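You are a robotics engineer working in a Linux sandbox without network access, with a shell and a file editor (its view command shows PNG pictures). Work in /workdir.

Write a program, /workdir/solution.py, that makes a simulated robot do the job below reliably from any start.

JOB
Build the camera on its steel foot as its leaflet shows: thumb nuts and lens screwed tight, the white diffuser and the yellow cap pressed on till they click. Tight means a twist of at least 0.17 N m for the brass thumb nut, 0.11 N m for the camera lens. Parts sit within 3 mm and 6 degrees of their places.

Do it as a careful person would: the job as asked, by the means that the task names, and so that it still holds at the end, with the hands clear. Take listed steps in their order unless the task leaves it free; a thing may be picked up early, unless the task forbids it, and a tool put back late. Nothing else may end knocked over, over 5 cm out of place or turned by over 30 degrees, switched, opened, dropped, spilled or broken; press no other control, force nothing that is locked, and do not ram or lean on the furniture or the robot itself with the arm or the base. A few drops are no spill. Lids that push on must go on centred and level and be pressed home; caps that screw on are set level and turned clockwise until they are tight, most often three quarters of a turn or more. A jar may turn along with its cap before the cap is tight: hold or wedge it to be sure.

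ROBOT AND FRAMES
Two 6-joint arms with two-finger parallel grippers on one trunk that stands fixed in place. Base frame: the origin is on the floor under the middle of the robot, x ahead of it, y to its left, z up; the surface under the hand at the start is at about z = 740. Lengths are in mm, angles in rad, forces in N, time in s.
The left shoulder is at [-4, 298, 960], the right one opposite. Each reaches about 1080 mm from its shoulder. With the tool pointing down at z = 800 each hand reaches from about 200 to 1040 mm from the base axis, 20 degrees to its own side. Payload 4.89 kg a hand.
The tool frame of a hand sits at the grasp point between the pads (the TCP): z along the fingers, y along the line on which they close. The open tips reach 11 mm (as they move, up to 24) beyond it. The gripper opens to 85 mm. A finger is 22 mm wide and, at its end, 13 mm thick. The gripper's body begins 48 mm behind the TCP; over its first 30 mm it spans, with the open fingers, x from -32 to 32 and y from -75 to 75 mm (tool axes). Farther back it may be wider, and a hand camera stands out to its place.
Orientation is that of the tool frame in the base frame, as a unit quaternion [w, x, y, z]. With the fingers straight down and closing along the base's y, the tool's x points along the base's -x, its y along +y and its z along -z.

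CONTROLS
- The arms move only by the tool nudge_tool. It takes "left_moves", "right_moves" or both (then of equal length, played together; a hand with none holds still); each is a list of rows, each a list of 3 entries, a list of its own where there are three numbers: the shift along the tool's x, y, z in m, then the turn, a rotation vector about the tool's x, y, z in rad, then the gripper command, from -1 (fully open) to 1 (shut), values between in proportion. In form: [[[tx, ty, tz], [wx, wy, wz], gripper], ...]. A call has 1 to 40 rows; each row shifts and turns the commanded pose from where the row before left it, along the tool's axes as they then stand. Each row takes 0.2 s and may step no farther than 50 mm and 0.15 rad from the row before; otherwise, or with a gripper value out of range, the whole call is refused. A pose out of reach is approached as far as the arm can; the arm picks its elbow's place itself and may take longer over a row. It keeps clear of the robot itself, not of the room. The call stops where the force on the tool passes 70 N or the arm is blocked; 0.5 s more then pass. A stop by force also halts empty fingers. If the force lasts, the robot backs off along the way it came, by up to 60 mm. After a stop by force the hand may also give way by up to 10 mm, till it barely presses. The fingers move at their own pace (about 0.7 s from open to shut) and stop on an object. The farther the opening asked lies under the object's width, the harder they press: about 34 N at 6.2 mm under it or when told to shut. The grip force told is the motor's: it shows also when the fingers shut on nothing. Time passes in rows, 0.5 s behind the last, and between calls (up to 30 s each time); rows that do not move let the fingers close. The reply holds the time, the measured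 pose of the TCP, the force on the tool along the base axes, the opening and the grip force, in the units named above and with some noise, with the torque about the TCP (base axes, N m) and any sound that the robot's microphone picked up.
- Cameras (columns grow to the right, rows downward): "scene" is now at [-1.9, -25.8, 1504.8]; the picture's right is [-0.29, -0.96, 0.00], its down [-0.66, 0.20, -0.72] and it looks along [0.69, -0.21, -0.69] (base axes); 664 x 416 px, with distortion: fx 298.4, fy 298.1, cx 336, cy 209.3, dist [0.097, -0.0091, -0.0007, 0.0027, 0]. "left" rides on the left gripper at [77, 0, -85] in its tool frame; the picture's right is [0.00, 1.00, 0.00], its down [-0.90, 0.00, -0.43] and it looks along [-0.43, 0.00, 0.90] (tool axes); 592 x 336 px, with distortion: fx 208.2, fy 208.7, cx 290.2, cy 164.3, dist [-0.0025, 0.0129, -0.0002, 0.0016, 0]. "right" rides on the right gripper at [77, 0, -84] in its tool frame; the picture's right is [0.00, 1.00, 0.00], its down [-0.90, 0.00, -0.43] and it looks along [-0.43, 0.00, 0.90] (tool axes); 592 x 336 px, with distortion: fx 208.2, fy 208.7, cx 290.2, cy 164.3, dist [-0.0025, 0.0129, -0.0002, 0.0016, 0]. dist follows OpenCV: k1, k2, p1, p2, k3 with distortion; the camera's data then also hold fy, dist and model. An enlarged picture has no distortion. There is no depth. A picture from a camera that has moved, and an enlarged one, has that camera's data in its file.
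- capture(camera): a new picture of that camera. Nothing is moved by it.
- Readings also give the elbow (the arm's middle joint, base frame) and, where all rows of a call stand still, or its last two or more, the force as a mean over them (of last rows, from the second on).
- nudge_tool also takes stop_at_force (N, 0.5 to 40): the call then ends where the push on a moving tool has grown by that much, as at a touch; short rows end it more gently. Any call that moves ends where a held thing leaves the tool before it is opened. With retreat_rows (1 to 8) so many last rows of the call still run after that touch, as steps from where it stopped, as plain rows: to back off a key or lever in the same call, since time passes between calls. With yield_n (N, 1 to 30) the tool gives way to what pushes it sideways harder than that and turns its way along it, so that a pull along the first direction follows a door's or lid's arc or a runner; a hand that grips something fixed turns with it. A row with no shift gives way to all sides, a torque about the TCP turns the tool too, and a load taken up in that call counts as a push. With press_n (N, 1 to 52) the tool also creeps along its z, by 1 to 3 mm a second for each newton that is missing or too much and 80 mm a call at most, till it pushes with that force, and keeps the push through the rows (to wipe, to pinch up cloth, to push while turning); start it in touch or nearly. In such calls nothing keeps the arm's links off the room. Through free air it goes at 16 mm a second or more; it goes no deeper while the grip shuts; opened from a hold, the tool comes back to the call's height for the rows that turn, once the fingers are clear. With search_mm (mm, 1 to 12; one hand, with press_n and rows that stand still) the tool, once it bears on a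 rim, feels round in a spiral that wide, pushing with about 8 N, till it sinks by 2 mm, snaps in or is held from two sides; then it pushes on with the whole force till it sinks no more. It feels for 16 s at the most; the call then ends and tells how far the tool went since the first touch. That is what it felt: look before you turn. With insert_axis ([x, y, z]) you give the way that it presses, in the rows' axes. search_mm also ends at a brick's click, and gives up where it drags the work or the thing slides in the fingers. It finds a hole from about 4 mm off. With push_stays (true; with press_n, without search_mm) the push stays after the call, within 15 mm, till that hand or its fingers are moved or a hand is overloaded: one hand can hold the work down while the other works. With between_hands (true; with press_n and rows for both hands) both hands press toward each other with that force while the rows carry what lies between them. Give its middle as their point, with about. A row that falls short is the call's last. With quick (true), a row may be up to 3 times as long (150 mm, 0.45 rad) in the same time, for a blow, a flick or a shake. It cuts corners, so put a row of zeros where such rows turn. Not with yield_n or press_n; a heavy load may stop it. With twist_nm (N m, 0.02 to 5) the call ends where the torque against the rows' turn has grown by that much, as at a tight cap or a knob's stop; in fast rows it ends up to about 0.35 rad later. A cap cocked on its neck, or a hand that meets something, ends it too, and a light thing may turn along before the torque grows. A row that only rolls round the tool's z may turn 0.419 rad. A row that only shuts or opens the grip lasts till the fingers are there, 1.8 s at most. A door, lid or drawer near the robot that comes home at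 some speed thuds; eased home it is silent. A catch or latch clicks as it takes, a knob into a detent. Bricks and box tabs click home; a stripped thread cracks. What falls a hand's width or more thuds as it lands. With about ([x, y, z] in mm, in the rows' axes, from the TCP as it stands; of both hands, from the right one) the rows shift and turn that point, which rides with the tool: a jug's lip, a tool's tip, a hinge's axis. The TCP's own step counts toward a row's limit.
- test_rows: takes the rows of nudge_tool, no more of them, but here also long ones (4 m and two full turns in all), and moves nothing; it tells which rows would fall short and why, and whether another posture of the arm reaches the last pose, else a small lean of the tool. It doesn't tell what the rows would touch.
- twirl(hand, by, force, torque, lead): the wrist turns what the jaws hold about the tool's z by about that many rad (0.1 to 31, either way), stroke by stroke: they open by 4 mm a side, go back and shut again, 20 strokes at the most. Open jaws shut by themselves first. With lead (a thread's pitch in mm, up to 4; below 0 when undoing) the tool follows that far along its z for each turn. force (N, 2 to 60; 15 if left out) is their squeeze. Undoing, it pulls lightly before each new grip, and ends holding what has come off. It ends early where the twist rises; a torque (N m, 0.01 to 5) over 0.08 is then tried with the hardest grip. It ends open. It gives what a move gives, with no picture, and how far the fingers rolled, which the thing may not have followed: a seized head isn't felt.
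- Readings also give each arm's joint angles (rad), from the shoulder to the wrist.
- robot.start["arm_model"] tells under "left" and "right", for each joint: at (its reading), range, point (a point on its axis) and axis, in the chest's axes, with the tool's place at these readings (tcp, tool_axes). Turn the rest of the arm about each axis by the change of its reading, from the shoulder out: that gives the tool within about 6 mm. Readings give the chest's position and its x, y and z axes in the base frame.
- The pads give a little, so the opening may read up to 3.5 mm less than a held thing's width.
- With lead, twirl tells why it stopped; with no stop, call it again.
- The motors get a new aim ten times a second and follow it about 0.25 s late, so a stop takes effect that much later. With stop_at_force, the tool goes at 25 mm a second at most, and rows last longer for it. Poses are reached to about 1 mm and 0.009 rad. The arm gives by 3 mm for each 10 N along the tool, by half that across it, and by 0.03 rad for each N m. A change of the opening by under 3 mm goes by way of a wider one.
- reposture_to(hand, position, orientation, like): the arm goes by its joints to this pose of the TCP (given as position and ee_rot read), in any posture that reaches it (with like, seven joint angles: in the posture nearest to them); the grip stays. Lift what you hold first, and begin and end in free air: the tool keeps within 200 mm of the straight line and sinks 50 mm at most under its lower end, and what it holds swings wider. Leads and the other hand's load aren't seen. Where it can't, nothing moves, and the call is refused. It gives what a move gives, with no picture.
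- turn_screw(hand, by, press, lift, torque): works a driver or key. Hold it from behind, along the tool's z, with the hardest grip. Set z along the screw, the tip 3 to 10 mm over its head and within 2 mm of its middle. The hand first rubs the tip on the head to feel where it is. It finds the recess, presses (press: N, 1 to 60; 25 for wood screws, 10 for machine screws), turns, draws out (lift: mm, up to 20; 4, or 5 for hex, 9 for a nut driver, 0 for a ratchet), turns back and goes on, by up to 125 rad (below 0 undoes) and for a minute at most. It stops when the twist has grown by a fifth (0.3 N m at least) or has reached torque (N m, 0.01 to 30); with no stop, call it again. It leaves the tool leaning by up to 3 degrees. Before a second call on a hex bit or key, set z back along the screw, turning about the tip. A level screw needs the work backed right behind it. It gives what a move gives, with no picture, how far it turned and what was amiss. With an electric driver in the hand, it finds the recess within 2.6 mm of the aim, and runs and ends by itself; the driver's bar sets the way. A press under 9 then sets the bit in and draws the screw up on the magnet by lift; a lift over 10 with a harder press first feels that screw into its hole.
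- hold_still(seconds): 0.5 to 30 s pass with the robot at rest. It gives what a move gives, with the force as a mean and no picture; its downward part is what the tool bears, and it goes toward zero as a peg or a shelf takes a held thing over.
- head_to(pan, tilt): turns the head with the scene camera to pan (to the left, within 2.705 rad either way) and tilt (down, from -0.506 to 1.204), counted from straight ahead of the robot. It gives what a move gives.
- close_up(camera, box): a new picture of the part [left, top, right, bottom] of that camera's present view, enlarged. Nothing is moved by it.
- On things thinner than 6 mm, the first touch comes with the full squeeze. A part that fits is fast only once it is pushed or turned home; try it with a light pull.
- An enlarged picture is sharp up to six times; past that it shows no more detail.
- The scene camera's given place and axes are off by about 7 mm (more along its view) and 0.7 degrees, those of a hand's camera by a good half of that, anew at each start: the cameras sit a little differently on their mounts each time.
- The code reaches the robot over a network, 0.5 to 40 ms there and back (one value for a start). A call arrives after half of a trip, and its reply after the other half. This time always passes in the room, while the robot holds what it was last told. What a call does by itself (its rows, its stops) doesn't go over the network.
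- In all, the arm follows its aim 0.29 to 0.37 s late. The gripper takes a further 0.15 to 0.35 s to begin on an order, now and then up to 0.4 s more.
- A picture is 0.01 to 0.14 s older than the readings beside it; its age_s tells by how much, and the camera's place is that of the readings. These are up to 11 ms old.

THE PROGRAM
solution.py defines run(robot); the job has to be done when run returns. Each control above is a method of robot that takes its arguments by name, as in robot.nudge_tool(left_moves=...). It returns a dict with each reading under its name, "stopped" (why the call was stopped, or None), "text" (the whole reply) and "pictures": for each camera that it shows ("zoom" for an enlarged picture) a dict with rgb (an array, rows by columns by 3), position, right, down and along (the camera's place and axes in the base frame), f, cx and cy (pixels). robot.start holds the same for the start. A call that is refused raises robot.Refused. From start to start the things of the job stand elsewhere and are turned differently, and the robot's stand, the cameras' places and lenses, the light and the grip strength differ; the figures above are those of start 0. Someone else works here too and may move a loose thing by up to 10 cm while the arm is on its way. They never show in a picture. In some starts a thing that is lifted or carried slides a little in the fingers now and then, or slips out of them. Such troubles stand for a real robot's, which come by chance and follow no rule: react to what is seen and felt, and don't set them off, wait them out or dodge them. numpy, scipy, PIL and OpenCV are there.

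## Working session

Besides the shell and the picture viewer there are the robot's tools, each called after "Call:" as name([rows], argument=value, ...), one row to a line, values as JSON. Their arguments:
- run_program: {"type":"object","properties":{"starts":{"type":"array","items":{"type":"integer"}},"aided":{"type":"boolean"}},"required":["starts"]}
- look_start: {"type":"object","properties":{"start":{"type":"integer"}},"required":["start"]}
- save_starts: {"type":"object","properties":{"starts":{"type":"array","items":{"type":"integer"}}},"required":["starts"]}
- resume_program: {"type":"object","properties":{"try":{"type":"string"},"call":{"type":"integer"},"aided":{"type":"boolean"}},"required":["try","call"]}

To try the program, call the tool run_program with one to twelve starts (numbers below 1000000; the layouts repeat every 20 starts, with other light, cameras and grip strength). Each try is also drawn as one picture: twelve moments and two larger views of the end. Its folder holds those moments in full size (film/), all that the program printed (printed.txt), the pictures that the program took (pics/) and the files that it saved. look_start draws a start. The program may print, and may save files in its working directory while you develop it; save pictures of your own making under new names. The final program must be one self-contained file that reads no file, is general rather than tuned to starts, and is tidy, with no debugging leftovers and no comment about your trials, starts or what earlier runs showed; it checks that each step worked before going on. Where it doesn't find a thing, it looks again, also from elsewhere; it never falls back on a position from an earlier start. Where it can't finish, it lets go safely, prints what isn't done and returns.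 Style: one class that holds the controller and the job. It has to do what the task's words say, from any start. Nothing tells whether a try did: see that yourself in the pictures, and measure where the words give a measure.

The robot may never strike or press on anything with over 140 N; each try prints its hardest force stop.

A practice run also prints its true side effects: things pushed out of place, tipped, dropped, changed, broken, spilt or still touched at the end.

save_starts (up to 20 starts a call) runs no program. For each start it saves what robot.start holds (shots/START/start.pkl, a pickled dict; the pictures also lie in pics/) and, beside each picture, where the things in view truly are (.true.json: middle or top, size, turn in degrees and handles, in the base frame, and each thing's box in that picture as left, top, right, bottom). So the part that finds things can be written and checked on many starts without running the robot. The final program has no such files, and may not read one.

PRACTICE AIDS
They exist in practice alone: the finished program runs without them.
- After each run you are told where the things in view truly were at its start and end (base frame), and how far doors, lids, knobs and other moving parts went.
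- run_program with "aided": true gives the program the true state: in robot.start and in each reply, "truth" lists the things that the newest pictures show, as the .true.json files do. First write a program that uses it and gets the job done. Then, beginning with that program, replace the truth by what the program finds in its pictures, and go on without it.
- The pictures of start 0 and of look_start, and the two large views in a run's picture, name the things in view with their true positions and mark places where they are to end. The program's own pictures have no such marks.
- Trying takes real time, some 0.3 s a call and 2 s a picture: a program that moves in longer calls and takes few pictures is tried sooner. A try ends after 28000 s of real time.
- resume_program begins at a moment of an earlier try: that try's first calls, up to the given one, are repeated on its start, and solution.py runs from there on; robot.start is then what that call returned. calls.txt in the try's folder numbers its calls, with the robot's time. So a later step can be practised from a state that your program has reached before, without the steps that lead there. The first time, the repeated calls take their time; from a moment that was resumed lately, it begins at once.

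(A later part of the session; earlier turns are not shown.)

```bash
cd /workdir; ls; wc -l src/*.py dev/*.py; cat mk.sh; cat src/a_model.py
```

```text
dev
mk.sh
pics
runs
shots
solution.py
src
src_v1
start0
tmp
   749 src/a_model.py
   415 src/b_control.py
   582 src/c_job.py
    55 dev/base0.py
    18 dev/e1.py
    31 dev/e2.py
    52 dev/e3.py
    85 dev/hook.py
    15 dev/r_job.py
     8 dev/r_scan.py
     9 dev/r_survey.py
    30 dev/vis0.py
    19 dev/x1.py
     7 dev/x2.py
     7 dev/xh.py
  2082 total
#!/bin/bash
cd /workdir; cat src/a_model.py src/b_control.py $( [ -f src/c_job.py ] && echo src/c_job.py ) > tmp/core.py
cat tmp/core.py dev/hook.py > tmp/devcore.py
if [ "$1" = final ]; then cat tmp/core.py src/d_run.py > solution.py; else cat tmp/devcore.py $1 > solution.py; fi
python3 -c "import ast;ast.parse(open('/workdir/solution.py').read())"
"""Builds the inspection camera on its steel foot, step by step as its leaflet shows.

Lengths are in mm and angles in rad. A pose is a 4 x 4 matrix in the base frame. A stance
is (x, y, z, heading, lean): the tool points down, with its camera behind the heading, and
then leans about the line on which its fingers close.
"""
import re
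from itertools import chain, compress, product
from types import SimpleNamespace as Record

import cv2
import numpy as np
from scipy.ndimage import gaussian_filter1d, maximum_filter
from scipy.spatial.transform import Rotation

TABLE = 740.0
STUD = 37.0
PITCH = 0.8
FULL_OPENING = 85.0
HOVER = 80.0
LEANS = (0.0, -0.15, -0.3, -0.45, -0.6, -0.75, -0.9)
DOWN = np.array([0.0, 0.0, -1.0])
CAMERA_PLACE = np.array([76.8, 0.0, -84.8])
CAMERA_AXES = np.array([[0.0, -0.9027, -0.4303], [1.0, 0.0, 0.0], [0.0, -0.4303, 0.9027]])

# The kit's bay, measured from the table's edge at the yellow tape: u to the back, v to the left.
BAY_U, BAY_V = (-15.0, 420.0), (-75.0, 495.0)
WALL_V, LEAFLET_U, LEAFLET_SLOPE = 497.0, 415.0, 0.42


def tube(r, z0, z1, bore=0.0, x=0.0, tinted=True):
    return Record(r=r, half=None, bore=bore, z0=z0, z1=z1, x=x, y=0.0, tinted=tinted)


def box(length, width, z0, z1, x=0.0, y=0.0, tinted=True):
    half = np.array([length, width]) / 2
    return Record(r=float(np.hypot(*half)), half=half, bore=0.0, z0=z0, z1=z1, x=x, y=y,
                  tinted=tinted)


def kind(name, tint, solids, width, tip, count=1, marks=(), grips=()):
    """A part: its solids, its marked circles (r, z, x), and how the fingers take it.

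    They close on `width`, with their tips `tip` over its underside. `grips` lists the
    tool's headings against the part's long axis; a round part has none.
    """
    height = max(s.z1 for s in solids)
    return Record(name=name, tint=tint, solids=solids, width=width, tip=tip, count=count, marks=marks,
                  grips=grips, height=height, middle=np.array([0, 0, height / 2]), radius=max(s.r for s in solids))


def stud_holes(z):
    return [(3.0, z, -STUD), (3.0, z, STUD)]


ENDWAYS, SQUARE = (0.0, np.pi), (0.0, np.pi / 2, np.pi, -np.pi / 2)
FOOT = kind('steel foot', None, [box(129.8, 89.4, 0, 13.6)]
            + [s for x in (-STUD, STUD) for s in (tube(4.5, 14, 16.8, x=x), tube(2.5, 17, 65.3, x=x))],
            89.4, 0, grips=ENDWAYS)
POST = kind("foot's stud", None, [tube(2.5, 17, 65.3)], 5, 24)
PROCESSOR = kind('processor board', 'red', [box(88, 44, 0, 1.6), box(24, 24, 1.6, 14.6, tinted=False)],
                 24, 4.5, marks=stud_holes(1.6), grips=SQUARE)
SPACER = kind('spacer', 'brass', [tube(6, 0, 18, bore=3.3)], 12, 5, count=2)
SENSOR = kind('sensor board', 'green', [box(88, 44, 0, 1.6), box(24, 24, 1.6, 12.8, tinted=False)],
              24, 4, marks=stud_holes(1.6), grips=SQUARE)
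HOUSING = kind('housing', 'blue', [box(102, 56, 0, 43.1), tube(14, 43, 48.6, bore=10.6, tinted=False)],
               56, 20, marks=stud_holes(43), grips=ENDWAYS)
NUT = kind('thumb nut', 'brass', [tube(12.25, 3.5, 14, bore=3.2), tube(7, 0, 3.5)], 24.5, 6.5, count=2)
FILTER = kind('colour filter', 'teal', [tube(10, 0, 15.2)], 20, 7.5, marks=[(8.1, 15.2, 0)])
LENS = kind('lens', 'dark', [tube(19, 0, 24), tube(15, 24, 65)], 30, 42, marks=[(11.1, 65.2, 0)])
FOCUS = kind('focus ring', 'orange', [tube(21, 0, 12, bore=15.5)], 42, 2.5)
LIGHT = kind('light ring', 'dotted', [tube(29, 0, 15, bore=19.4, tinted=False), tube(26.7, 15, 15.3, bore=22.5),
                                      tube(19.5, 0, 20, bore=15.6, tinted=False)], 58, 3)
DIFFUSER = kind('diffuser', 'white', [tube(29, 0, 9, bore=20)], 58, 2)
CAP = kind('dust cap', 'yellow', [tube(18.5, 0, 13)], 37, 4)
KINDS = (FOOT, PROCESSOR, SPACER, SENSOR, HOUSING, NUT, FILTER, LENS, FOCUS, LIGHT, DIFFUSER, CAP)


def step(part, on, entry, seat, rest=None, x=0.0, torque=0.0, click=False):
    """A step of the leaflet: a part goes down on another.

    Its underside meets the other at the height `entry`, sinks freely to `rest`,
    and is screwed or pressed on to `seat`.
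    """
    return Record(part=part, on=on, entry=entry, seat=seat, rest=rest or seat, x=x, torque=torque, click=click)


STEPS = [step(PROCESSOR, FOOT, 65.3, 17),
         step(SPACER, FOOT, 65.3, 18.6, x=-STUD),
         step(SPACER, FOOT, 65.3, 18.6, x=STUD),
         step(SENSOR, FOOT, 65.3, 36.6),
         step(HOUSING, FOOT, 26, 14),
         step(NUT, FOOT, 65.3, 57, rest=62, x=-STUD, torque=0.17),
         step(NUT, FOOT, 65.3, 57, rest=62, x=STUD, torque=0.17),
         step(FILTER, HOUSING, 62.8, 57),
         step(LENS, HOUSING, 62.8, 57, rest=59.6, torque=0.11),
         step(FOCUS, LENS, 122, 81),
         step(LIGHT, LENS, 122, 93),
         step(DIFFUSER, LIGHT, 113, 108, rest=109, click=True),
         step(CAP, LENS, 122, 116.3, rest=117.5, click=True)]
# Beside the bay: a wiring panel, its leads, and a window sill. UNSEEN fills it till it is surveyed.
FURNITURE = [box(300, 600, 0, 135, x=418, y=-390), box(300, 600, 0, 15, x=150, y=-385),
             box(900, 110, 280, 380, x=-560, y=WALL_V)]
UNSEEN = box(450, 600, 0, 80, x=205, y=210)
HUES = {'red': (0, 8), 'orange': (19, 7), 'brass': (41, 9), 'yellow': (46, 9),
        'green': (136, 14), 'teal': (182, 11), 'blue': (214, 11)}


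# ---------------------------------------------------------------- geometry

def among(thing, things):
    return any(thing is other for other in things)


def pose_at(position=(0, 0, 0), turn=(0, 0, 0)):
    pose = np.eye(4)
    pose[:3, :3] = Rotation.from_rotvec(turn).as_matrix()
    pose[:3, 3] = position
    return pose


def apply(pose, points):
    return points @ pose[:3, :3].T + pose[:3, 3]


def unapply(pose, points):
    return (points - pose[:3, 3]) @ pose[:3, :3]


def between(a, b):
    """Pose b as seen from pose a."""
    return np.linalg.solve(a, b)


def turn_of(pose):
    return Rotation.from_matrix(pose[:3, :3]).as_rotvec()


def yaw_of(pose):
    return float(np.arctan2(pose[1, 0], pose[0, 0]))


def tilt_of(pose):
    return float(np.arccos(np.clip(pose[2, 2], -1, 1)))


def upright(pose):
    return pose_at(pose[:3, 3], [0, 0, yaw_of(pose)])


def wrap(angle):
    return (angle + np.pi) % (2 * np.pi) - np.pi


def stance_axes(stances):
    heading, lean = stances[..., 3], stances[..., 4]
    ahead = np.stack([np.cos(heading), np.sin(heading), 0 * heading], -1)
    side = np.stack([-np.sin(heading), np.cos(heading), 0 * heading], -1)
    along = ahead * np.sin(lean)[..., None] - np.cos(lean)[..., None] * [0, 0, 1]
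    return np.stack([np.cross(side, along), side, along], -1)


def stance_pose(stance):
    pose = pose_at(stance[:3])
    pose[:3, :3] = stance_axes(np.asarray(stance, float))
    return pose


def stance_of(pose):
    heading = np.arctan2(-pose[0, 1], pose[1, 1])
    lean = np.arctan2(pose[:2, 2] @ [np.cos(heading), np.sin(heading)], -pose[2, 2])
    return np.r_[pose[:3, 3], heading, lean]


def stances_along(corners, step, turn):
    """Stances along straight legs, with a pause at each corner."""
    path = [corners[0]]
    for a, b in zip(corners, corners[1:]):
        count = np.ceil(max(np.linalg.norm((b - a)[:3]) / step, np.linalg.norm((b - a)[3:]) / turn))
        if np.linalg.norm((b - a) * [1, 1, 1, 100, 100]) > 1e-6:
            path += list(np.linspace(a, b, int(count) + 1)[0 if len(path) > 1 else 1:])
    return np.array(path if len(path) > 1 else corners[:2])


def tip_depth(opening):
    """How far the fingertips reach beyond the TCP: they advance as the fingers close."""
    return np.sqrt(57.0 ** 2 - ((opening - 12) / 2) ** 2) - 32.9


def wide_for(width):
    """The opening with which the fingers go down round a part."""
    return min(FULL_OPENING, width + 14)


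def gripper_solids(opening):
    """What hides things from the hand's own camera, in the tool frame."""
    tip, solids = tip_depth(opening), [box(64, 80, -100, -46)]
    for side in (-1, 1):
        solids += [box(24, 15.5, tip - 39, tip + 0.8, y=side * (opening / 2 + 7)),
                   box(32, 38, tip - 62, tip - 37, y=side * (opening / 2 + 13)),
                   box(34, 26, -90, -30, y=side * 62)]
    return solids


def gripper_balls(opening):
    """Balls (x, y, z, r) in the tool frame that fill the hand and its camera."""
    tip = tip_depth(opening)
    balls = [(0, 0, -z, 40) for z in (88, 120, 155, 190)]
    balls += [(82, 0, -97, 23), (55, 0, -115, 16), (-38, 0, -100, 22)]
    for side in (-1, 1):
        balls += [(x, side * (opening / 2 + 6.5), tip - z, 7.5) for x in (-5, 5) for z in (7, 17, 27)]
        balls += [(0, side * (opening / 2 + 15), tip - 47, 17)]
        balls += [(0, side * 60, -z, 16) for z in (46, 65, 83)]
    return np.array(balls, float)


def gap_to(solid, points):
    """Signed distance of points from a solid (its bore counts as filled)."""
    x, y, z = points[..., 0] - solid.x, points[..., 1] - solid.y, points[..., 2]
    if solid.half is None:
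        gaps = [np.hypot(x, y) - solid.r]
    else:
        gaps = [abs(x) - solid.half[0], abs(y) - solid.half[1]]
    gaps = np.array(gaps + [np.maximum(solid.z0 - z, z - solid.z1)])
    return np.linalg.norm(np.maximum(gaps, 0), axis=0) + np.minimum(gaps.max(0), 0)


def rim(solid, z, radius=None):
    """Points round a solid at the height z."""
    if solid.half is None or radius:
        angle = np.linspace(0, 2 * np.pi, 32, endpoint=False)
        flat = (radius or solid.r) * np.c_[np.cos(angle), np.sin(angle)]
    else:
        flat = solid.half * [(1, 1), (-1, 1), (-1, -1), (1, -1)]
    return np.c_[flat + [solid.x, solid.y], np.full(len(flat), z)]


def hull_points(solids):
    return np.vstack([rim(s, z) for s in solids for z in (s.z0, s.z1)])


def skin_of(part):
    """Points spread over a part's rims."""
    points = []
    for solid in part.solids:
        for z in (solid.z0, solid.z1):
            ring = rim(solid, z)
            points += [ring[::3]] if solid.half is None else list(np.linspace(ring, np.roll(ring, 1, 0), 9)[1:])
    return np.vstack(points)


def flanks_of(part):
    """Where the fingers can close on a fallen part: the part's axis, the width, and points to bear on."""
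    body = part.solids[0]
    if body.half is None:
        heights = np.arange(body.z0 + 0.5, body.z1)
        return [(1, 2 * body.r, np.outer(heights, [0, 0, 1]))]
    along = np.arange(-body.half[0] + 1, body.half[0], 1 if body.z1 < 5 else 4)
    face = np.array([(x, 0, z) for x in along for z in np.arange(0.8, body.z1, 4)])
    flanks = [(1, 2 * body.half[1], face)]
    if part is HOUSING:
        corners = rim(box(*(2 * body.half - 3), 0, 0), body.z1 / 2)
        edge = np.vstack(np.linspace(corners, np.roll(corners, 1, 0), 50))
        flanks.append((2, body.z1, edge[abs(edge[:, 0]) > 36]))
    return flanks


def level_poses(part, pose, axis):
    """The poses, near the given one, in which an axis of the part lies level."""
    spins = [0.0] if part.grips else np.arctan2(pose[2, 1], pose[2, 0]) + np.arange(0, np.pi, np.pi / 8)
    middle, poses = apply(pose, part.middle), []
    for spun in (pose @ pose_at(turn=[0, 0, spin]) for spin in spins):
        way = spun[:3, axis]
        if abs(way[2]) < (0.4 if part.grips else 0.12):
            turn = np.cross(way, way * [1, 1, 0]) / np.hypot(*way[:2])
            poses.append(pose_at(middle, turn) @ pose_at(-middle) @ spun)
    return poses


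def best_tip(patch, hull, floors):
    """Where the fingertips cover most of a patch, and how much they cover; all in the tool's axes.

    They keep the part's hull off the palm, and stay over the floors (way down, distance).
    """
    x, z = (grid.ravel() for grid in np.meshgrid(np.arange(patch[:, 0].min() - 8, patch[:, 0].max() + 8),
                                                 np.arange(patch[:, 2].min(), hull[:, 2].min() + 60)))
    free = np.all([x * down[0] + 11 * abs(down[0]) + z * down[2] < far - 1.3 for down, far in floors], axis=0)
    if not free.any():
        return None, 0
    x, z = x[free], z[free]
    covered = (abs(x[:, None] - patch[:, 0]) < 9.5) & (abs(z[:, None] - patch[:, 2] - 14) < 13)
    cover = np.minimum(covered.sum(1), 18)
    off_centre = abs(covered @ patch[:, 0] / np.maximum(covered.sum(1), 1) - x)
    best = np.argmax(cover - 0.05 * z - 0.1 * off_centre)
    return np.array([x[best], patch[0, 1], z[best]]), cover[best]


def edges_of(part, eye):
    """Points, directions and weights of a part's edges, for an eye in the part's frame."""
    found = []

    def circle(r, z, x, weight):
        angle = np.linspace(0, 2 * np.pi, int(np.clip(3.5 * r, 18, 64)), endpoint=False)
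        cos, sin = np.cos(angle), np.sin(angle)
        found.append(np.c_[x + r * cos, r * sin, z + 0 * cos, -sin, cos, 0 * cos, weight + 0 * cos])

    def line(a, b, weight):
        length = np.linalg.norm(b - a)
        if length > 4:
            share = np.linspace(1.5 / length, 1 - 1.5 / length, int(np.clip(length / 2, 4, 28)))
            found.append(np.c_[a + np.outer(share, b - a),
                               np.tile(np.r_[(b - a) / length, weight], (len(share), 1))])

    for s in part.solids:
        low = 0.5 if s.z0 == 0 else 0.3
        if s.half is None:
            circle(s.r - 0.1, s.z1 - 0.1, s.x, 1)
            if s.z1 - s.z0 > 1:
                circle(s.r - 0.1, s.z0 + 0.3, s.x, low)
            if s.bore:
                circle(s.bore, s.z1 - 0.1, s.x, 1)
            towards = np.arctan2(eye[1], eye[0] - s.x)
            spread = np.arccos(min(1.0, s.r / np.hypot(eye[1], eye[0] - s.x)))
            for angle in (towards - spread, towards + spread):
                x, y = s.x + s.r * np.cos(angle), s.r * np.sin(angle)
                line(np.array([x, y, s.z0]), np.array([x, y, s.z1]), 1)
        else:
            weight = 1 if s.tinted else 0.3
            top, bottom = rim(s, s.z1 - 0.1), rim(s, s.z0 + 0.2)
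            for i in range(4):
                line(top[i - 1], top[i], weight)
                line(bottom[i - 1], bottom[i], low * weight)
                line(bottom[i], top[i], 0.7 * weight)
    for r, z, x in part.marks:
        circle(r, z, x, 1)
    found = np.vstack(found)
    return found[:, :3], found[:, 3:6], found[:, 6]


def hidden(points, eye, bodies):
    """Which points the bodies (solids, pose, margin) hide from the eye."""
< truncated lines 375-511 >
...a colour map near a pose, and its shift."""
    pixels = project(view, apply(pose, hull_points(part.solids)))
    per_mm = view.f / max(unapply(view.pose, pose[:3, 3])[2], 50)
    scale = min(1.0, 26 / (part.radius * per_mm))
    band = 1 + max(2, round(min(0.35 * part.radius + 1, 6) * per_mm * scale))
    slack = int(reach * per_mm * scale) + 1
    corner = pixels.min(0) - (band + 1) / scale
    width, height = np.minimum(np.ptp(pixels, axis=0) * scale, 200).astype(int) + 2 * band + 3
    drawn = stencil(view, part, pose, corner, scale, (height, width))
    inner, outer = drawn == 1, (cv2.dilate(drawn, disc(band)) > 0) & (cv2.dilate(drawn, disc(1)) == 0)
    warp = np.c_[np.eye(2) * scale, slack - corner * scale]
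    size = (width + 2 * slack, height + 2 * slack)
    tint, known = cv2.warpAffine(tint, warp, size), cv2.warpAffine(known, warp, size)

    def total(image, mask):
        return cv2.matchTemplate(image, mask.astype(np.float32), cv2.TM_CCORR)

    within = total(tint * (0.45 + 0.55 * known), inner) / (inner.sum() + 1)
    around = total(tint * known, outer) / np.maximum(total(known, outer), 0.5 * outer.sum() + 1)
    _, best, _, place = cv2.minMaxLoc(within - around)
    return best, (np.array(place) - slack) / scale


def edge_terms(view, part, pose, reach, seen):
    """How far the picture's edges lie from a part's, with the slopes for part and camera."""
    points, directions, weights = edges_of(part, unapply(pose, view.pose[:3, 3]))
    world = apply(pose, points)
    pixels = project(view, world)
    keep = seen & in_picture(view, pixels)
    if not keep.any():
        return None
    points, world, pixels, weights = points[keep], world[keep], pixels[keep], weights[keep]
    along = project(view, world + 0.1 * directions[keep] @ pose[:3, :3].T) - pixels
    along /= np.linalg.norm(along, axis=1, keepdims=True) + 1e-9
    across = along[:, ::-1] * [-1, 1]
    local = unapply(view.pose, world)
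    per_pixel = local[:, 2] / view.f
    span = max(1.5, reach / per_pixel.mean())
    offsets = np.arange(-np.ceil(span) - 2, np.ceil(span) + 2.1, 0.5)
    lines = pixels[:, None] + offsets[:, None] * across[:, None]
    profiles = sum(sample(view.tones, lines + k * along[:, None]) for k in (-2, -1, 0, 1, 2)) / 5
    steep = np.linalg.norm(gaussian_filter1d(profiles, 1.5, axis=1, order=1), axis=2)
    peaks = (steep[:, 1:-1] >= steep[:, :-2]) & (steep[:, 1:-1] >= steep[:, 2:])
    worth = peaks * np.sqrt(steep[:, 1:-1]) * np.exp(-0.7 * (offsets[1:-1] / span) ** 2)
    best, row = worth.argmax(1) + 1, np.arange(len(points))
    before, peak, after = (steep[row, best + k] for k in (-1, 0, 1))
    found = offsets[best] + 0.25 * np.clip(
        (before - after) / np.minimum(before - 2 * peak + after, -1e-6), -1, 1)
    pull = np.c_[across, -(across * local[:, :2]).sum(1) / local[:, 2]]
    own = pull @ view.pose[:3, :3].T @ pose[:3, :3]
    return Record(off=found * per_pixel, weight=weights, grain=per_pixel.mean(),
                  clear=ramp(peak, 0.025, 0.1) * (worth.max(1) > 0),
                  part=np.c_[own, np.cross(points, own)], camera=-np.c_[pull, np.cross(local, pull)])


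def edges_seen(view, part, pose, others=()):
    eye = view.pose[:3, 3]
    points = apply(pose, edges_of(part, unapply(pose, eye))[0])
    return ~hidden(points, eye, [(part.solids, pose, -0.4)] + view.hand + list(others))


def trust(terms, reach):
    """Weights that let stray edges count for little."""
    scale = max(0.3 * reach, 0.4 * terms.grain)
    return terms.weight * terms.clear / (1 + (terms.off / scale) ** 2) / (0.25 + terms.grain ** 2)


def support(terms):
    """The share of a part's visible edges that the picture bears out."""
    near = abs(terms.off) < 0.3 + 0.6 * terms.grain
    return float((terms.weight * terms.clear * near).sum() / max(terms.weight.sum(), 15))


def fit_edges(views, part, pose, spread, reach=2.5, others=(), frame=np.eye(4)):
    """Refines a pose on the pictures' edges; `spread` is its leeway along and about the frame's axes."""
    axes = np.kron(np.eye(2), pose[:3, :3].T @ frame[:3, :3])
    stiffness = axes / np.maximum(spread, 1e-4) ** 2 @ axes.T
    moved, seen, all_terms = np.zeros(6), None, []
    for index, near in enumerate(np.geomspace(reach, min(reach, 0.6), 8)):
        if index in (0, 4):
            seen = [edges_seen(view, part, pose, others) for view in views]
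        all_terms = [edge_terms(view, part, pose, near, s) for view, s in zip(views, seen)]
        all_terms = [terms for terms in all_terms if terms]
        matrix, vector = stiffness, -stiffness @ moved
        for terms in all_terms:
            weighted = terms.part.T * trust(terms, near)
            matrix, vector = matrix + weighted @ terms.part, vector + weighted @ terms.off
        step = np.linalg.solve(matrix, vector)
        moved += step
        pose = pose @ pose_at(step[:3], step[3:])
    return pose, float(np.mean([support(terms) for terms in all_terms] or [0]))


def snap(view, part, pose, reach, others=()):
    """Shifts a part across its axis to where its edges meet the most of the picture's."""
    points, directions, weights = edges_of(part, unapply(pose, view.pose[:3, 3]))
    seen = edges_seen(view, part, pose, others)
    if not seen.any():
        return pose
    points, directions, weights = points[seen], directions[seen], weights[seen]
    along = project(view, apply(pose, points + 0.1 * directions)) - project(view, apply(pose, points))
    along /= np.linalg.norm(along, axis=1, keepdims=True) + 1e-9
    steps = np.linspace(-reach, reach, 25)
    shifts = np.stack(np.meshgrid(steps, steps, [0]), -1).reshape(-1, 1, 3)
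    pixels = project(view, apply(pose, points + shifts))
    grain = reach / 12 * view.f / np.linalg.norm(pose[:3, 3] - view.pose[:3, 3])
    tones = cv2.GaussianBlur(view.tones, (0, 0), max(0.6, 0.5 * grain))
    dx, dy = (sample(cv2.Sobel(tones, cv2.CV_32F, *order) / 8, pixels) for order in ((1, 0), (0, 1)))
    cos, sin = along[:, :1], along[:, 1:]
    steep = np.linalg.norm(dy * cos - dx * sin, axis=2) - 1.5 * np.linalg.norm(dx * cos + dy * sin, axis=2)
    worth = np.sqrt(np.clip(steep, 0, 0.8)) @ weights * (1 - 0.08 * (shifts ** 2).sum((1, 2)) / reach ** 2)
    return pose @ pose_at(shifts[worth.argmax(), 0])


def lying_spread(part, shift=20.0):
    """The leeway of a part that stands on the table."""
    return np.array([shift, shift, 0, 0, 0, shift / 40 if part.grips else 0])


def level_grid(frame, us, vs, z):
    u, v = np.meshgrid(us, vs, indexing='ij')
    return apply(frame, np.dstack([u, v, np.full(u.shape, z)]))


def from_above(view, image, grid):
    """An image redrawn on a level grid of points."""
    ahead = unapply(view.pose, grid)[..., 2] > 20
    return sample(image, np.where(ahead[..., None], np.clip(project(view, grid), -9, 3000), -9))


def find_tape(views):
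    """The bay's frame: where the leftmost yellow tape meets the table's edge, x along the tape."""
    grid = level_grid(np.eye(4), np.arange(200, 1250, 2.0), np.arange(-800, 800, 2.0), TABLE)
    points, lines = [], []
    for view in views:
        light, warm, yellow = np.moveaxis(from_above(view, view.tones, grid), -1, 0)
        yellow = np.maximum(yellow - abs(warm - 0.2 * yellow), 0) / (light + 2)
        thin = (cv2.morphologyEx(yellow, cv2.MORPH_TOPHAT, disc(5)) > 0.09).astype(np.uint8)
        thin = cv2.morphologyEx(thin, cv2.MORPH_OPEN, np.ones((2, 2), np.uint8))
        points.append(grid[thin > 0][:, :2])
        found = cv2.HoughLinesP(thin, 1, np.pi / 360, 50, minLineLength=60, maxLineGap=6)
        for c0, r0, c1, r1 in [] if found is None else found[:, 0]:
            a, b = sorted([grid[r0, c0, :2], grid[r1, c1, :2]], key=np.linalg.norm)
            lines.append((a, (b - a) / np.linalg.norm(b - a), np.linalg.norm(b - a)))
    if not lines:
        return None
    way = max(lines, key=lambda line: line[2])[1]
    left = np.array([-way[1], way[0]])
    start, way, _ = max((line for line in lines if line[1] @ way > 0.99),
                        key=lambda line: line[0] @ left + 0.1 * line[2])
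    points = np.vstack(points)
    for width in (14, 10, 8):
        near = points[abs((points - start) @ [-way[1], way[0]]) < width]
        line = cv2.fitLine(near.astype(np.float32), cv2.DIST_HUBER, 3, 0.01, 0.001).ravel()
        start, way = line[2:].astype(float), line[:2] * np.sign(line[:2] @ way)
    along = np.sort((near - start) @ way)
    front = along[np.argmax(along[12:] - along[:-12] < 12)]
    frame = pose_at([*(start + front * way), TABLE], [0, 0, np.arctan2(way[1], way[0])])
    return frame @ pose_at([front_edge(views, frame), 0, 0])


def front_edge(views, frame):
    """How far the table's edge lies from the first piece of tape that is in sight."""
    us, steps = np.arange(-160.0, 12.0), []
    grid = level_grid(frame, us, np.arange(-250.0, 460.0, 5), 0)
    for view in views:
        tone = from_above(view, view.tones[..., 0], grid)
        seen = cv2.erode(from_above(view, hand_mask(view), grid), np.ones((13, 1))) > 0.99
        step = abs(gaussian_filter1d(tone, 2, axis=0, order=1))
        steps.append([np.median(row[ok]) if ok.sum() > 25 else 0 for row, ok in zip(step, seen)])
    steps = np.max(steps, axis=0)
    peaks = np.flatnonzero((steps == maximum_filter(steps, 9)) & (steps > max(0.03, 0.3 * steps.max())))
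    return us[peaks[-1]] if len(peaks) else -7.0


def in_bay(bay, point, margin=0.0):
    u, v, _ = unapply(bay, point)
    return (BAY_U[0] - margin < u < BAY_U[1] + margin) and (BAY_V[0] - margin < v < BAY_V[1] + margin)


def hand_mask(view):
    """0 where the hand or its load fills the picture, else 1."""
    mask = np.ones(view.rgb.shape[:2], np.uint8)
    for solids, pose, _ in view.hand:
        for solid in solids:
            paint(mask, project(view, apply(pose, hull_points([solid]))), 0)
    return mask.astype(np.float32)


def colour_maps(view, part, bay):
    """Where a view shows a part's colour, and where that tells something."""
    known = hand_mask(view)
    tint = tint_map(view, part.tint) * known
    if part.tint in ('brass', 'yellow'):
        tape = apply(bay, hull_points([box(620, 17, 0, 0, x=305)]))
        tape = np.vstack([np.linspace(tape[i - 1], tape[i], 40) for i in range(4)])
        tape = tape[unapply(view.pose, tape)[:, 2] > 40]
        if len(tape):
            known = known * paint(np.ones(known.shape, np.uint8), project(view, tape), 0)
    return tint, known


def colour_patches(view, part, bay):
    """Where a patch of a part's colour and shape lies on the table, as a list of (score, pose)."""
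    tint, known = colour_maps(view, part, bay)
    size = part.radius * pixels_per_mm(view)
    shrink = min(1.0, 8 / size)
    small = cv2.resize(tint * (0.4 + 0.6 * known), None, fx=shrink, fy=shrink, interpolation=cv2.INTER_AREA)
    near, wide = (cv2.GaussianBlur(small, (0, 0), share * size * shrink) for share in (0.7, 1.5))
    blurred = near - 0.8 * wide
    peaks = np.argwhere((blurred == maximum_filter(blurred, 7)) & (blurred > 0.03))
    places = [on_level(view, (peak[::-1] + 0.5) / shrink, TABLE + part.height / 2)
              for peak in sorted(peaks, key=lambda peak: -blurred[tuple(peak)])]
    yaws = np.arange(0, np.pi, np.pi / 15) if part.grips else [0.0]
    found = [max((match_stencil(view, tint, known, part, pose_at([*place[:2], TABLE], [0, 0, yaw]))
                  for yaw in yaws), key=lambda result: result[0])
             for place in [place for place in places if in_bay(bay, place, 15)][:4 if part.grips else 24]]
    return [(score, pose) for score, pose in found if score > 0.3 and in_bay(bay, pose[:3, 3], 5)]


def search_part(view, part, bay):
    """Where both colour and edges show a part standing on the table, as a list of (score, pose)."""
    found = []
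    for _, pose in colour_patches(view, part, bay):
        pose, reach = (pose, 5.0) if part.grips else (snap(view, part, pose, 4.5), 1.2)
        pose, edges = fit_edges([view], part, pose, lying_spread(part), reach)
        found.append((edges * slide_stencil(view, *colour_maps(view, part, bay), part, pose, 0)[0], pose))
    return sorted(found, key=lambda result: -result[0])


def match_stencil(view, tint, known, part, pose):
    """Slides a part over its level to where it agrees best with a colour map."""
    for reach in (0.9 * part.radius, 3):
        score, shift = slide_stencil(view, tint, known, part, pose, reach)
        middle = pose[:3, 3] + [0, 0, part.height / 2]
        pose = pose.copy()
        pose[:2, 3] = on_level(view, project(view, middle) + shift, middle[2])[:2]
    return score, pose


def search_foot(view, bay, others):
    """Where the foot may lie, by the straight edges of its plate, as a list of (score, pose)."""
    step, plate = 1.5, FOOT.solids[0]
    us, vs = np.arange(BAY_U[0] - 20, BAY_U[1], step), np.arange(BAY_V[0], BAY_V[1], step)
    grid = level_grid(bay, us, vs, plate.z1)
    known = hand_mask(view).astype(np.uint8)
    for solids, pose, _ in others:
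        paint(known, project(view, apply(pose, hull_points(solids))), 0)
    known = cv2.erode(from_above(view, known.astype(np.float32), grid), np.ones((7, 7))) > 0.99
    tone = from_above(view, cv2.GaussianBlur(view.tones[..., 0], (0, 0), 0.8), grid)
    slopes = np.dstack([cv2.Sobel(tone, cv2.CV_32F, 0, 1), cv2.Sobel(tone, cv2.CV_32F, 1, 0)]) / 8
    middle, (long, short) = np.array(tone.shape[::-1]) / 2, np.round(plate.half / step).astype(int)
    size, found = int(2 * np.hypot(*middle)), []
    for yaw in np.arange(0, np.pi / 2, np.pi / 60):
        axes = np.array([[np.cos(yaw), np.sin(yaw)], [-np.sin(yaw), np.cos(yaw)]])
        warp = np.c_[axes[::-1, ::-1], size / 2 - axes[::-1, ::-1] @ middle]
        parts = abs(slopes @ axes.T.astype(np.float32))
        edges = [cv2.warpAffine(ramp(parts[..., i] - 2 * parts[..., 1 - i], 0.02, 0.12) * known,
                                warp, (size, size)) for i in (0, 1)]
        edges = [cv2.dilate(edges[0], np.ones((3, 1))), cv2.dilate(edges[1], np.ones((1, 3)))]
        for turn, (a, b) in enumerate([(long, short), (short, long)]):
            ends, sides = cv2.blur(edges[0], (2 * b, 1)), cv2.blur(edges[1], (1, 2 * a))
            ends, sides = np.sqrt(abs(ends)), np.sqrt(abs(sides))
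            total = np.roll(ends, a, 0) + np.roll(ends, -a, 0) + np.roll(sides, b, 1) + np.roll(sides, -b, 1)
            _, best, _, place = cv2.minMaxLoc(total)
            column, row = cv2.invertAffineTransform(warp) @ [*place, 1]
            found.append((best, bay @ pose_at([us[0] + row * step, vs[0] + column * step, 0],
                                              [0, 0, yaw + turn * np.pi / 2])))
    found = [fit_edges([view], FOOT, pose, lying_spread(FOOT), 3.5, others)[::-1]
             for _, pose in sorted(found, key=lambda result: -result[0])[:3]]
    return sorted((result for result in found if in_bay(bay, result[1][:3, 3], -40)),
                  key=lambda result: -result[0])
```

```bash
cd /workdir; sed -n 372,515p src/a_model.py
```

```text
    some = rgb[::4, ::4].reshape(-1, 3)
    grey = some[(np.ptp(some, axis=1) < 0.25 * some.max(1)) & (some.max(1) > 45)]
    if len(grey) > 300:
        rgb /= np.median(grey / grey.mean(1, keepdims=True), axis=0)
    pose = pose_at(picture['position'])
    pose[:3, :3] = Rotation.from_matrix(
        np.array([picture['right'], picture['down'], picture['along']]).T).as_matrix()
    red, green, blue = np.moveaxis(np.sqrt(rgb + 4), -1, 0)
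    tones = np.dstack([(red + green + blue) / 3, red - green, (red + green) / 2 - blue])
    return Record(rgb=rgb, tones=tones, pose=pose, told=pose, f=f, centre=np.array([cx, cy]),
                  size=np.array(rgb.shape[1::-1]), hand=[], tints={})


def project(view, points):
    local = unapply(view.pose, points)
    return view.f * local[..., :2] / np.maximum(local[..., 2:], 1.0) + view.centre


def on_level(view, pixel, z):
    """Where the ray through a pixel meets the level z."""
    ray = view.pose[:3, :3] @ np.r_[(np.asarray(pixel) - view.centre) / view.f, 1]
    return view.pose[:3, 3] + ray * (z - view.pose[2, 3]) / min(ray[2], -0.02)


def sample(image, pixels):
    return cv2.remap(image, pixels.astype(np.float32), None, cv2.INTER_LINEAR)


def in_picture(view, pixels, border=3):
    return ((pixels > border) & (pixels < view.size - 1 - border)).all(-1)


def ramp(values, low, high):
    return np.clip((values - low) / (high - low), 0, 1)


def disc(radius):
    return cv2.getStructuringElement(cv2.MORPH_ELLIPSE, (2 * max(1, round(radius)) + 1,) * 2)


def pixels_per_mm(view):
    """The scale of the table in the middle of a picture."""
    return view.f / unapply(view.pose, on_level(view, view.size / 2, TABLE))[2]


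def tint_map(view, tint):
    """How well each pixel (0 to 1) agrees with a colour."""
    if tint not in view.tints:
        rgb = cv2.GaussianBlur(view.rgb, (0, 0), 0.7)
        red, green, blue = np.moveaxis(rgb / (rgb.max(2, keepdims=True) + 12), -1, 0)
        a, b = red - (green + blue) / 2, 0.866 * (green - blue)
        strength = np.hypot(a, b)
        if tint in HUES:
            hue, width = HUES[tint]
            off = abs(np.degrees(wrap(np.arctan2(b, a) - np.radians(hue))))
            match = ramp(off, 1.7 * width, width) * ramp(strength, 0.17, 0.34)
        elif tint == 'dotted':
            per_mm, light = pixels_per_mm(view), rgb[..., :2].mean(2) + 8
            dots = ramp(light / cv2.morphologyEx(light, cv2.MORPH_OPEN, disc(3.5 * per_mm)), 1.25, 1.6)
            match = cv2.dilate(dots * ramp(green - blue, 0.03, 0.1) * ramp(strength, 0.6, 0.45), disc(1.9 * per_mm))
        else:
            ratio = rgb.mean(2) / table_brightness(view, rgb.mean(2), strength < 0.2)
            match = ramp(ratio, 0.7, 0.5) if tint == 'dark' else ramp(ratio, 1.06, 1.22)
            match = match * ramp(strength, 0.36, 0.24)
        view.tints[tint] = match.astype(np.float32)
    return view.tints[tint]


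def table_brightness(view, brightness, grey):
    """The brightness of the bare table round each pixel."""
    typical = np.percentile(brightness[grey], 60) if grey.any() else brightness.mean()
    plain = np.where(grey & (brightness > 0.45 * typical), brightness, typical)
    shrink = min(1.0, max(view.pose[2, 3] - TABLE, 100) / view.f / 4)
    small = cv2.resize(plain, None, fx=shrink, fy=shrink, interpolation=cv2.INTER_AREA)
    small = cv2.medianBlur(np.clip(small, 1, 255).astype(np.uint8), 27)
    return cv2.resize(cv2.blur(small.astype(np.float32), (5, 5)), brightness.shape[::-1])


def paint(canvas, pixels, value):
    outline = cv2.convexHull(np.round(np.clip(pixels, -2000, 3000) * 8).astype(np.int32))
    cv2.fillConvexPoly(canvas, outline, value, shift=3)
    return canvas


def stencil(view, part, pose, corner, scale, shape):
    """A part's image in a window: 1 where it has its colour, 2 where another, else 0."""
    canvas = np.zeros(shape, np.uint8)

    def pixels(points):
        return (project(view, apply(pose, points)) - corner) * scale

    for s in sorted(part.solids, key=lambda s: s.z1):
        paint(canvas, pixels(hull_points([s])), 1 if s.tinted else 2)
        if s.bore:
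            paint(canvas, pixels(rim(s, s.z1, s.bore)), 2)
    for r, z, x in part.marks:
        paint(canvas, pixels(rim(tube(0.85 * r, z, z, x=x), z)), 2)
    bore = min(s.bore for s in part.solids)
    if bore > 10:
        ends = [paint(np.zeros(shape, np.uint8), pixels(rim(part.solids[0], z, bore)), 1)
                for z in (0, part.height)]
        canvas[(ends[0] & ends[1]) > 0] = 0
    return canvas


def slide_stencil(view, tint, known, part, pose, reach):
    """The best agreement of a part's image with a colour map near a pose, and its shift."""
    pixels = project(view, apply(pose, hull_points(part.solids)))
    per_mm = view.f / max(unapply(view.pose, pose[:3, 3])[2], 50)
    scale = min(1.0, 26 / (part.radius * per_mm))
    band = 1 + max(2, round(min(0.35 * part.radius + 1, 6) * per_mm * scale))
    slack = int(reach * per_mm * scale) + 1
    corner = pixels.min(0) - (band + 1) / scale
    width, height = np.minimum(np.ptp(pixels, axis=0) * scale, 200).astype(int) + 2 * band + 3
    drawn = stencil(view, part, pose, corner, scale, (height, width))
    inner, outer = drawn == 1, (cv2.dilate(drawn, disc(band)) > 0) & (cv2.dilate(drawn, disc(1)) == 0)
    warp = np.c_[np.eye(2) * scale, slack - corner * scale]
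    size = (width + 2 * slack, height + 2 * slack)
    tint, known = cv2.warpAffine(tint, warp, size), cv2.warpAffine(known, warp, size)

    def total(image, mask):
        return cv2.matchTemplate(image, mask.astype(np.float32), cv2.TM_CCORR)

    within = total(tint * (0.45 + 0.55 * known), inner) / (inner.sum() + 1)
    around = total(tint * known, outer) / np.maximum(total(known, outer), 0.5 * outer.sum() + 1)
    _, best, _, place = cv2.minMaxLoc(within - around)
    return best, (np.array(place) - slack) / scale


def edge_terms(view, part, pose, reach, seen):
    """How far the picture's edges lie from a part's, with the slopes for part and camera."""
    points, directions, weights = edges_of(part, unapply(pose, view.pose[:3, 3]))
    world = apply(pose, points)
    pixels = project(view, world)
    keep = seen & in_picture(view, pixels)
    if not keep.any():
        return None
    points, world, pixels, weights = points[keep], world[keep], pixels[keep], weights[keep]
    along = project(view, world + 0.1 * directions[keep] @ pose[:3, :3].T) - pixels
    along /= np.linalg.norm(along, axis=1, keepdims=True) + 1e-9
    across = along[:, ::-1] * [-1, 1]
    local = unapply(view.pose, world)
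    per_pixel = local[:, 2] / view.f
    span = max(1.5, reach / per_pixel.mean())
```

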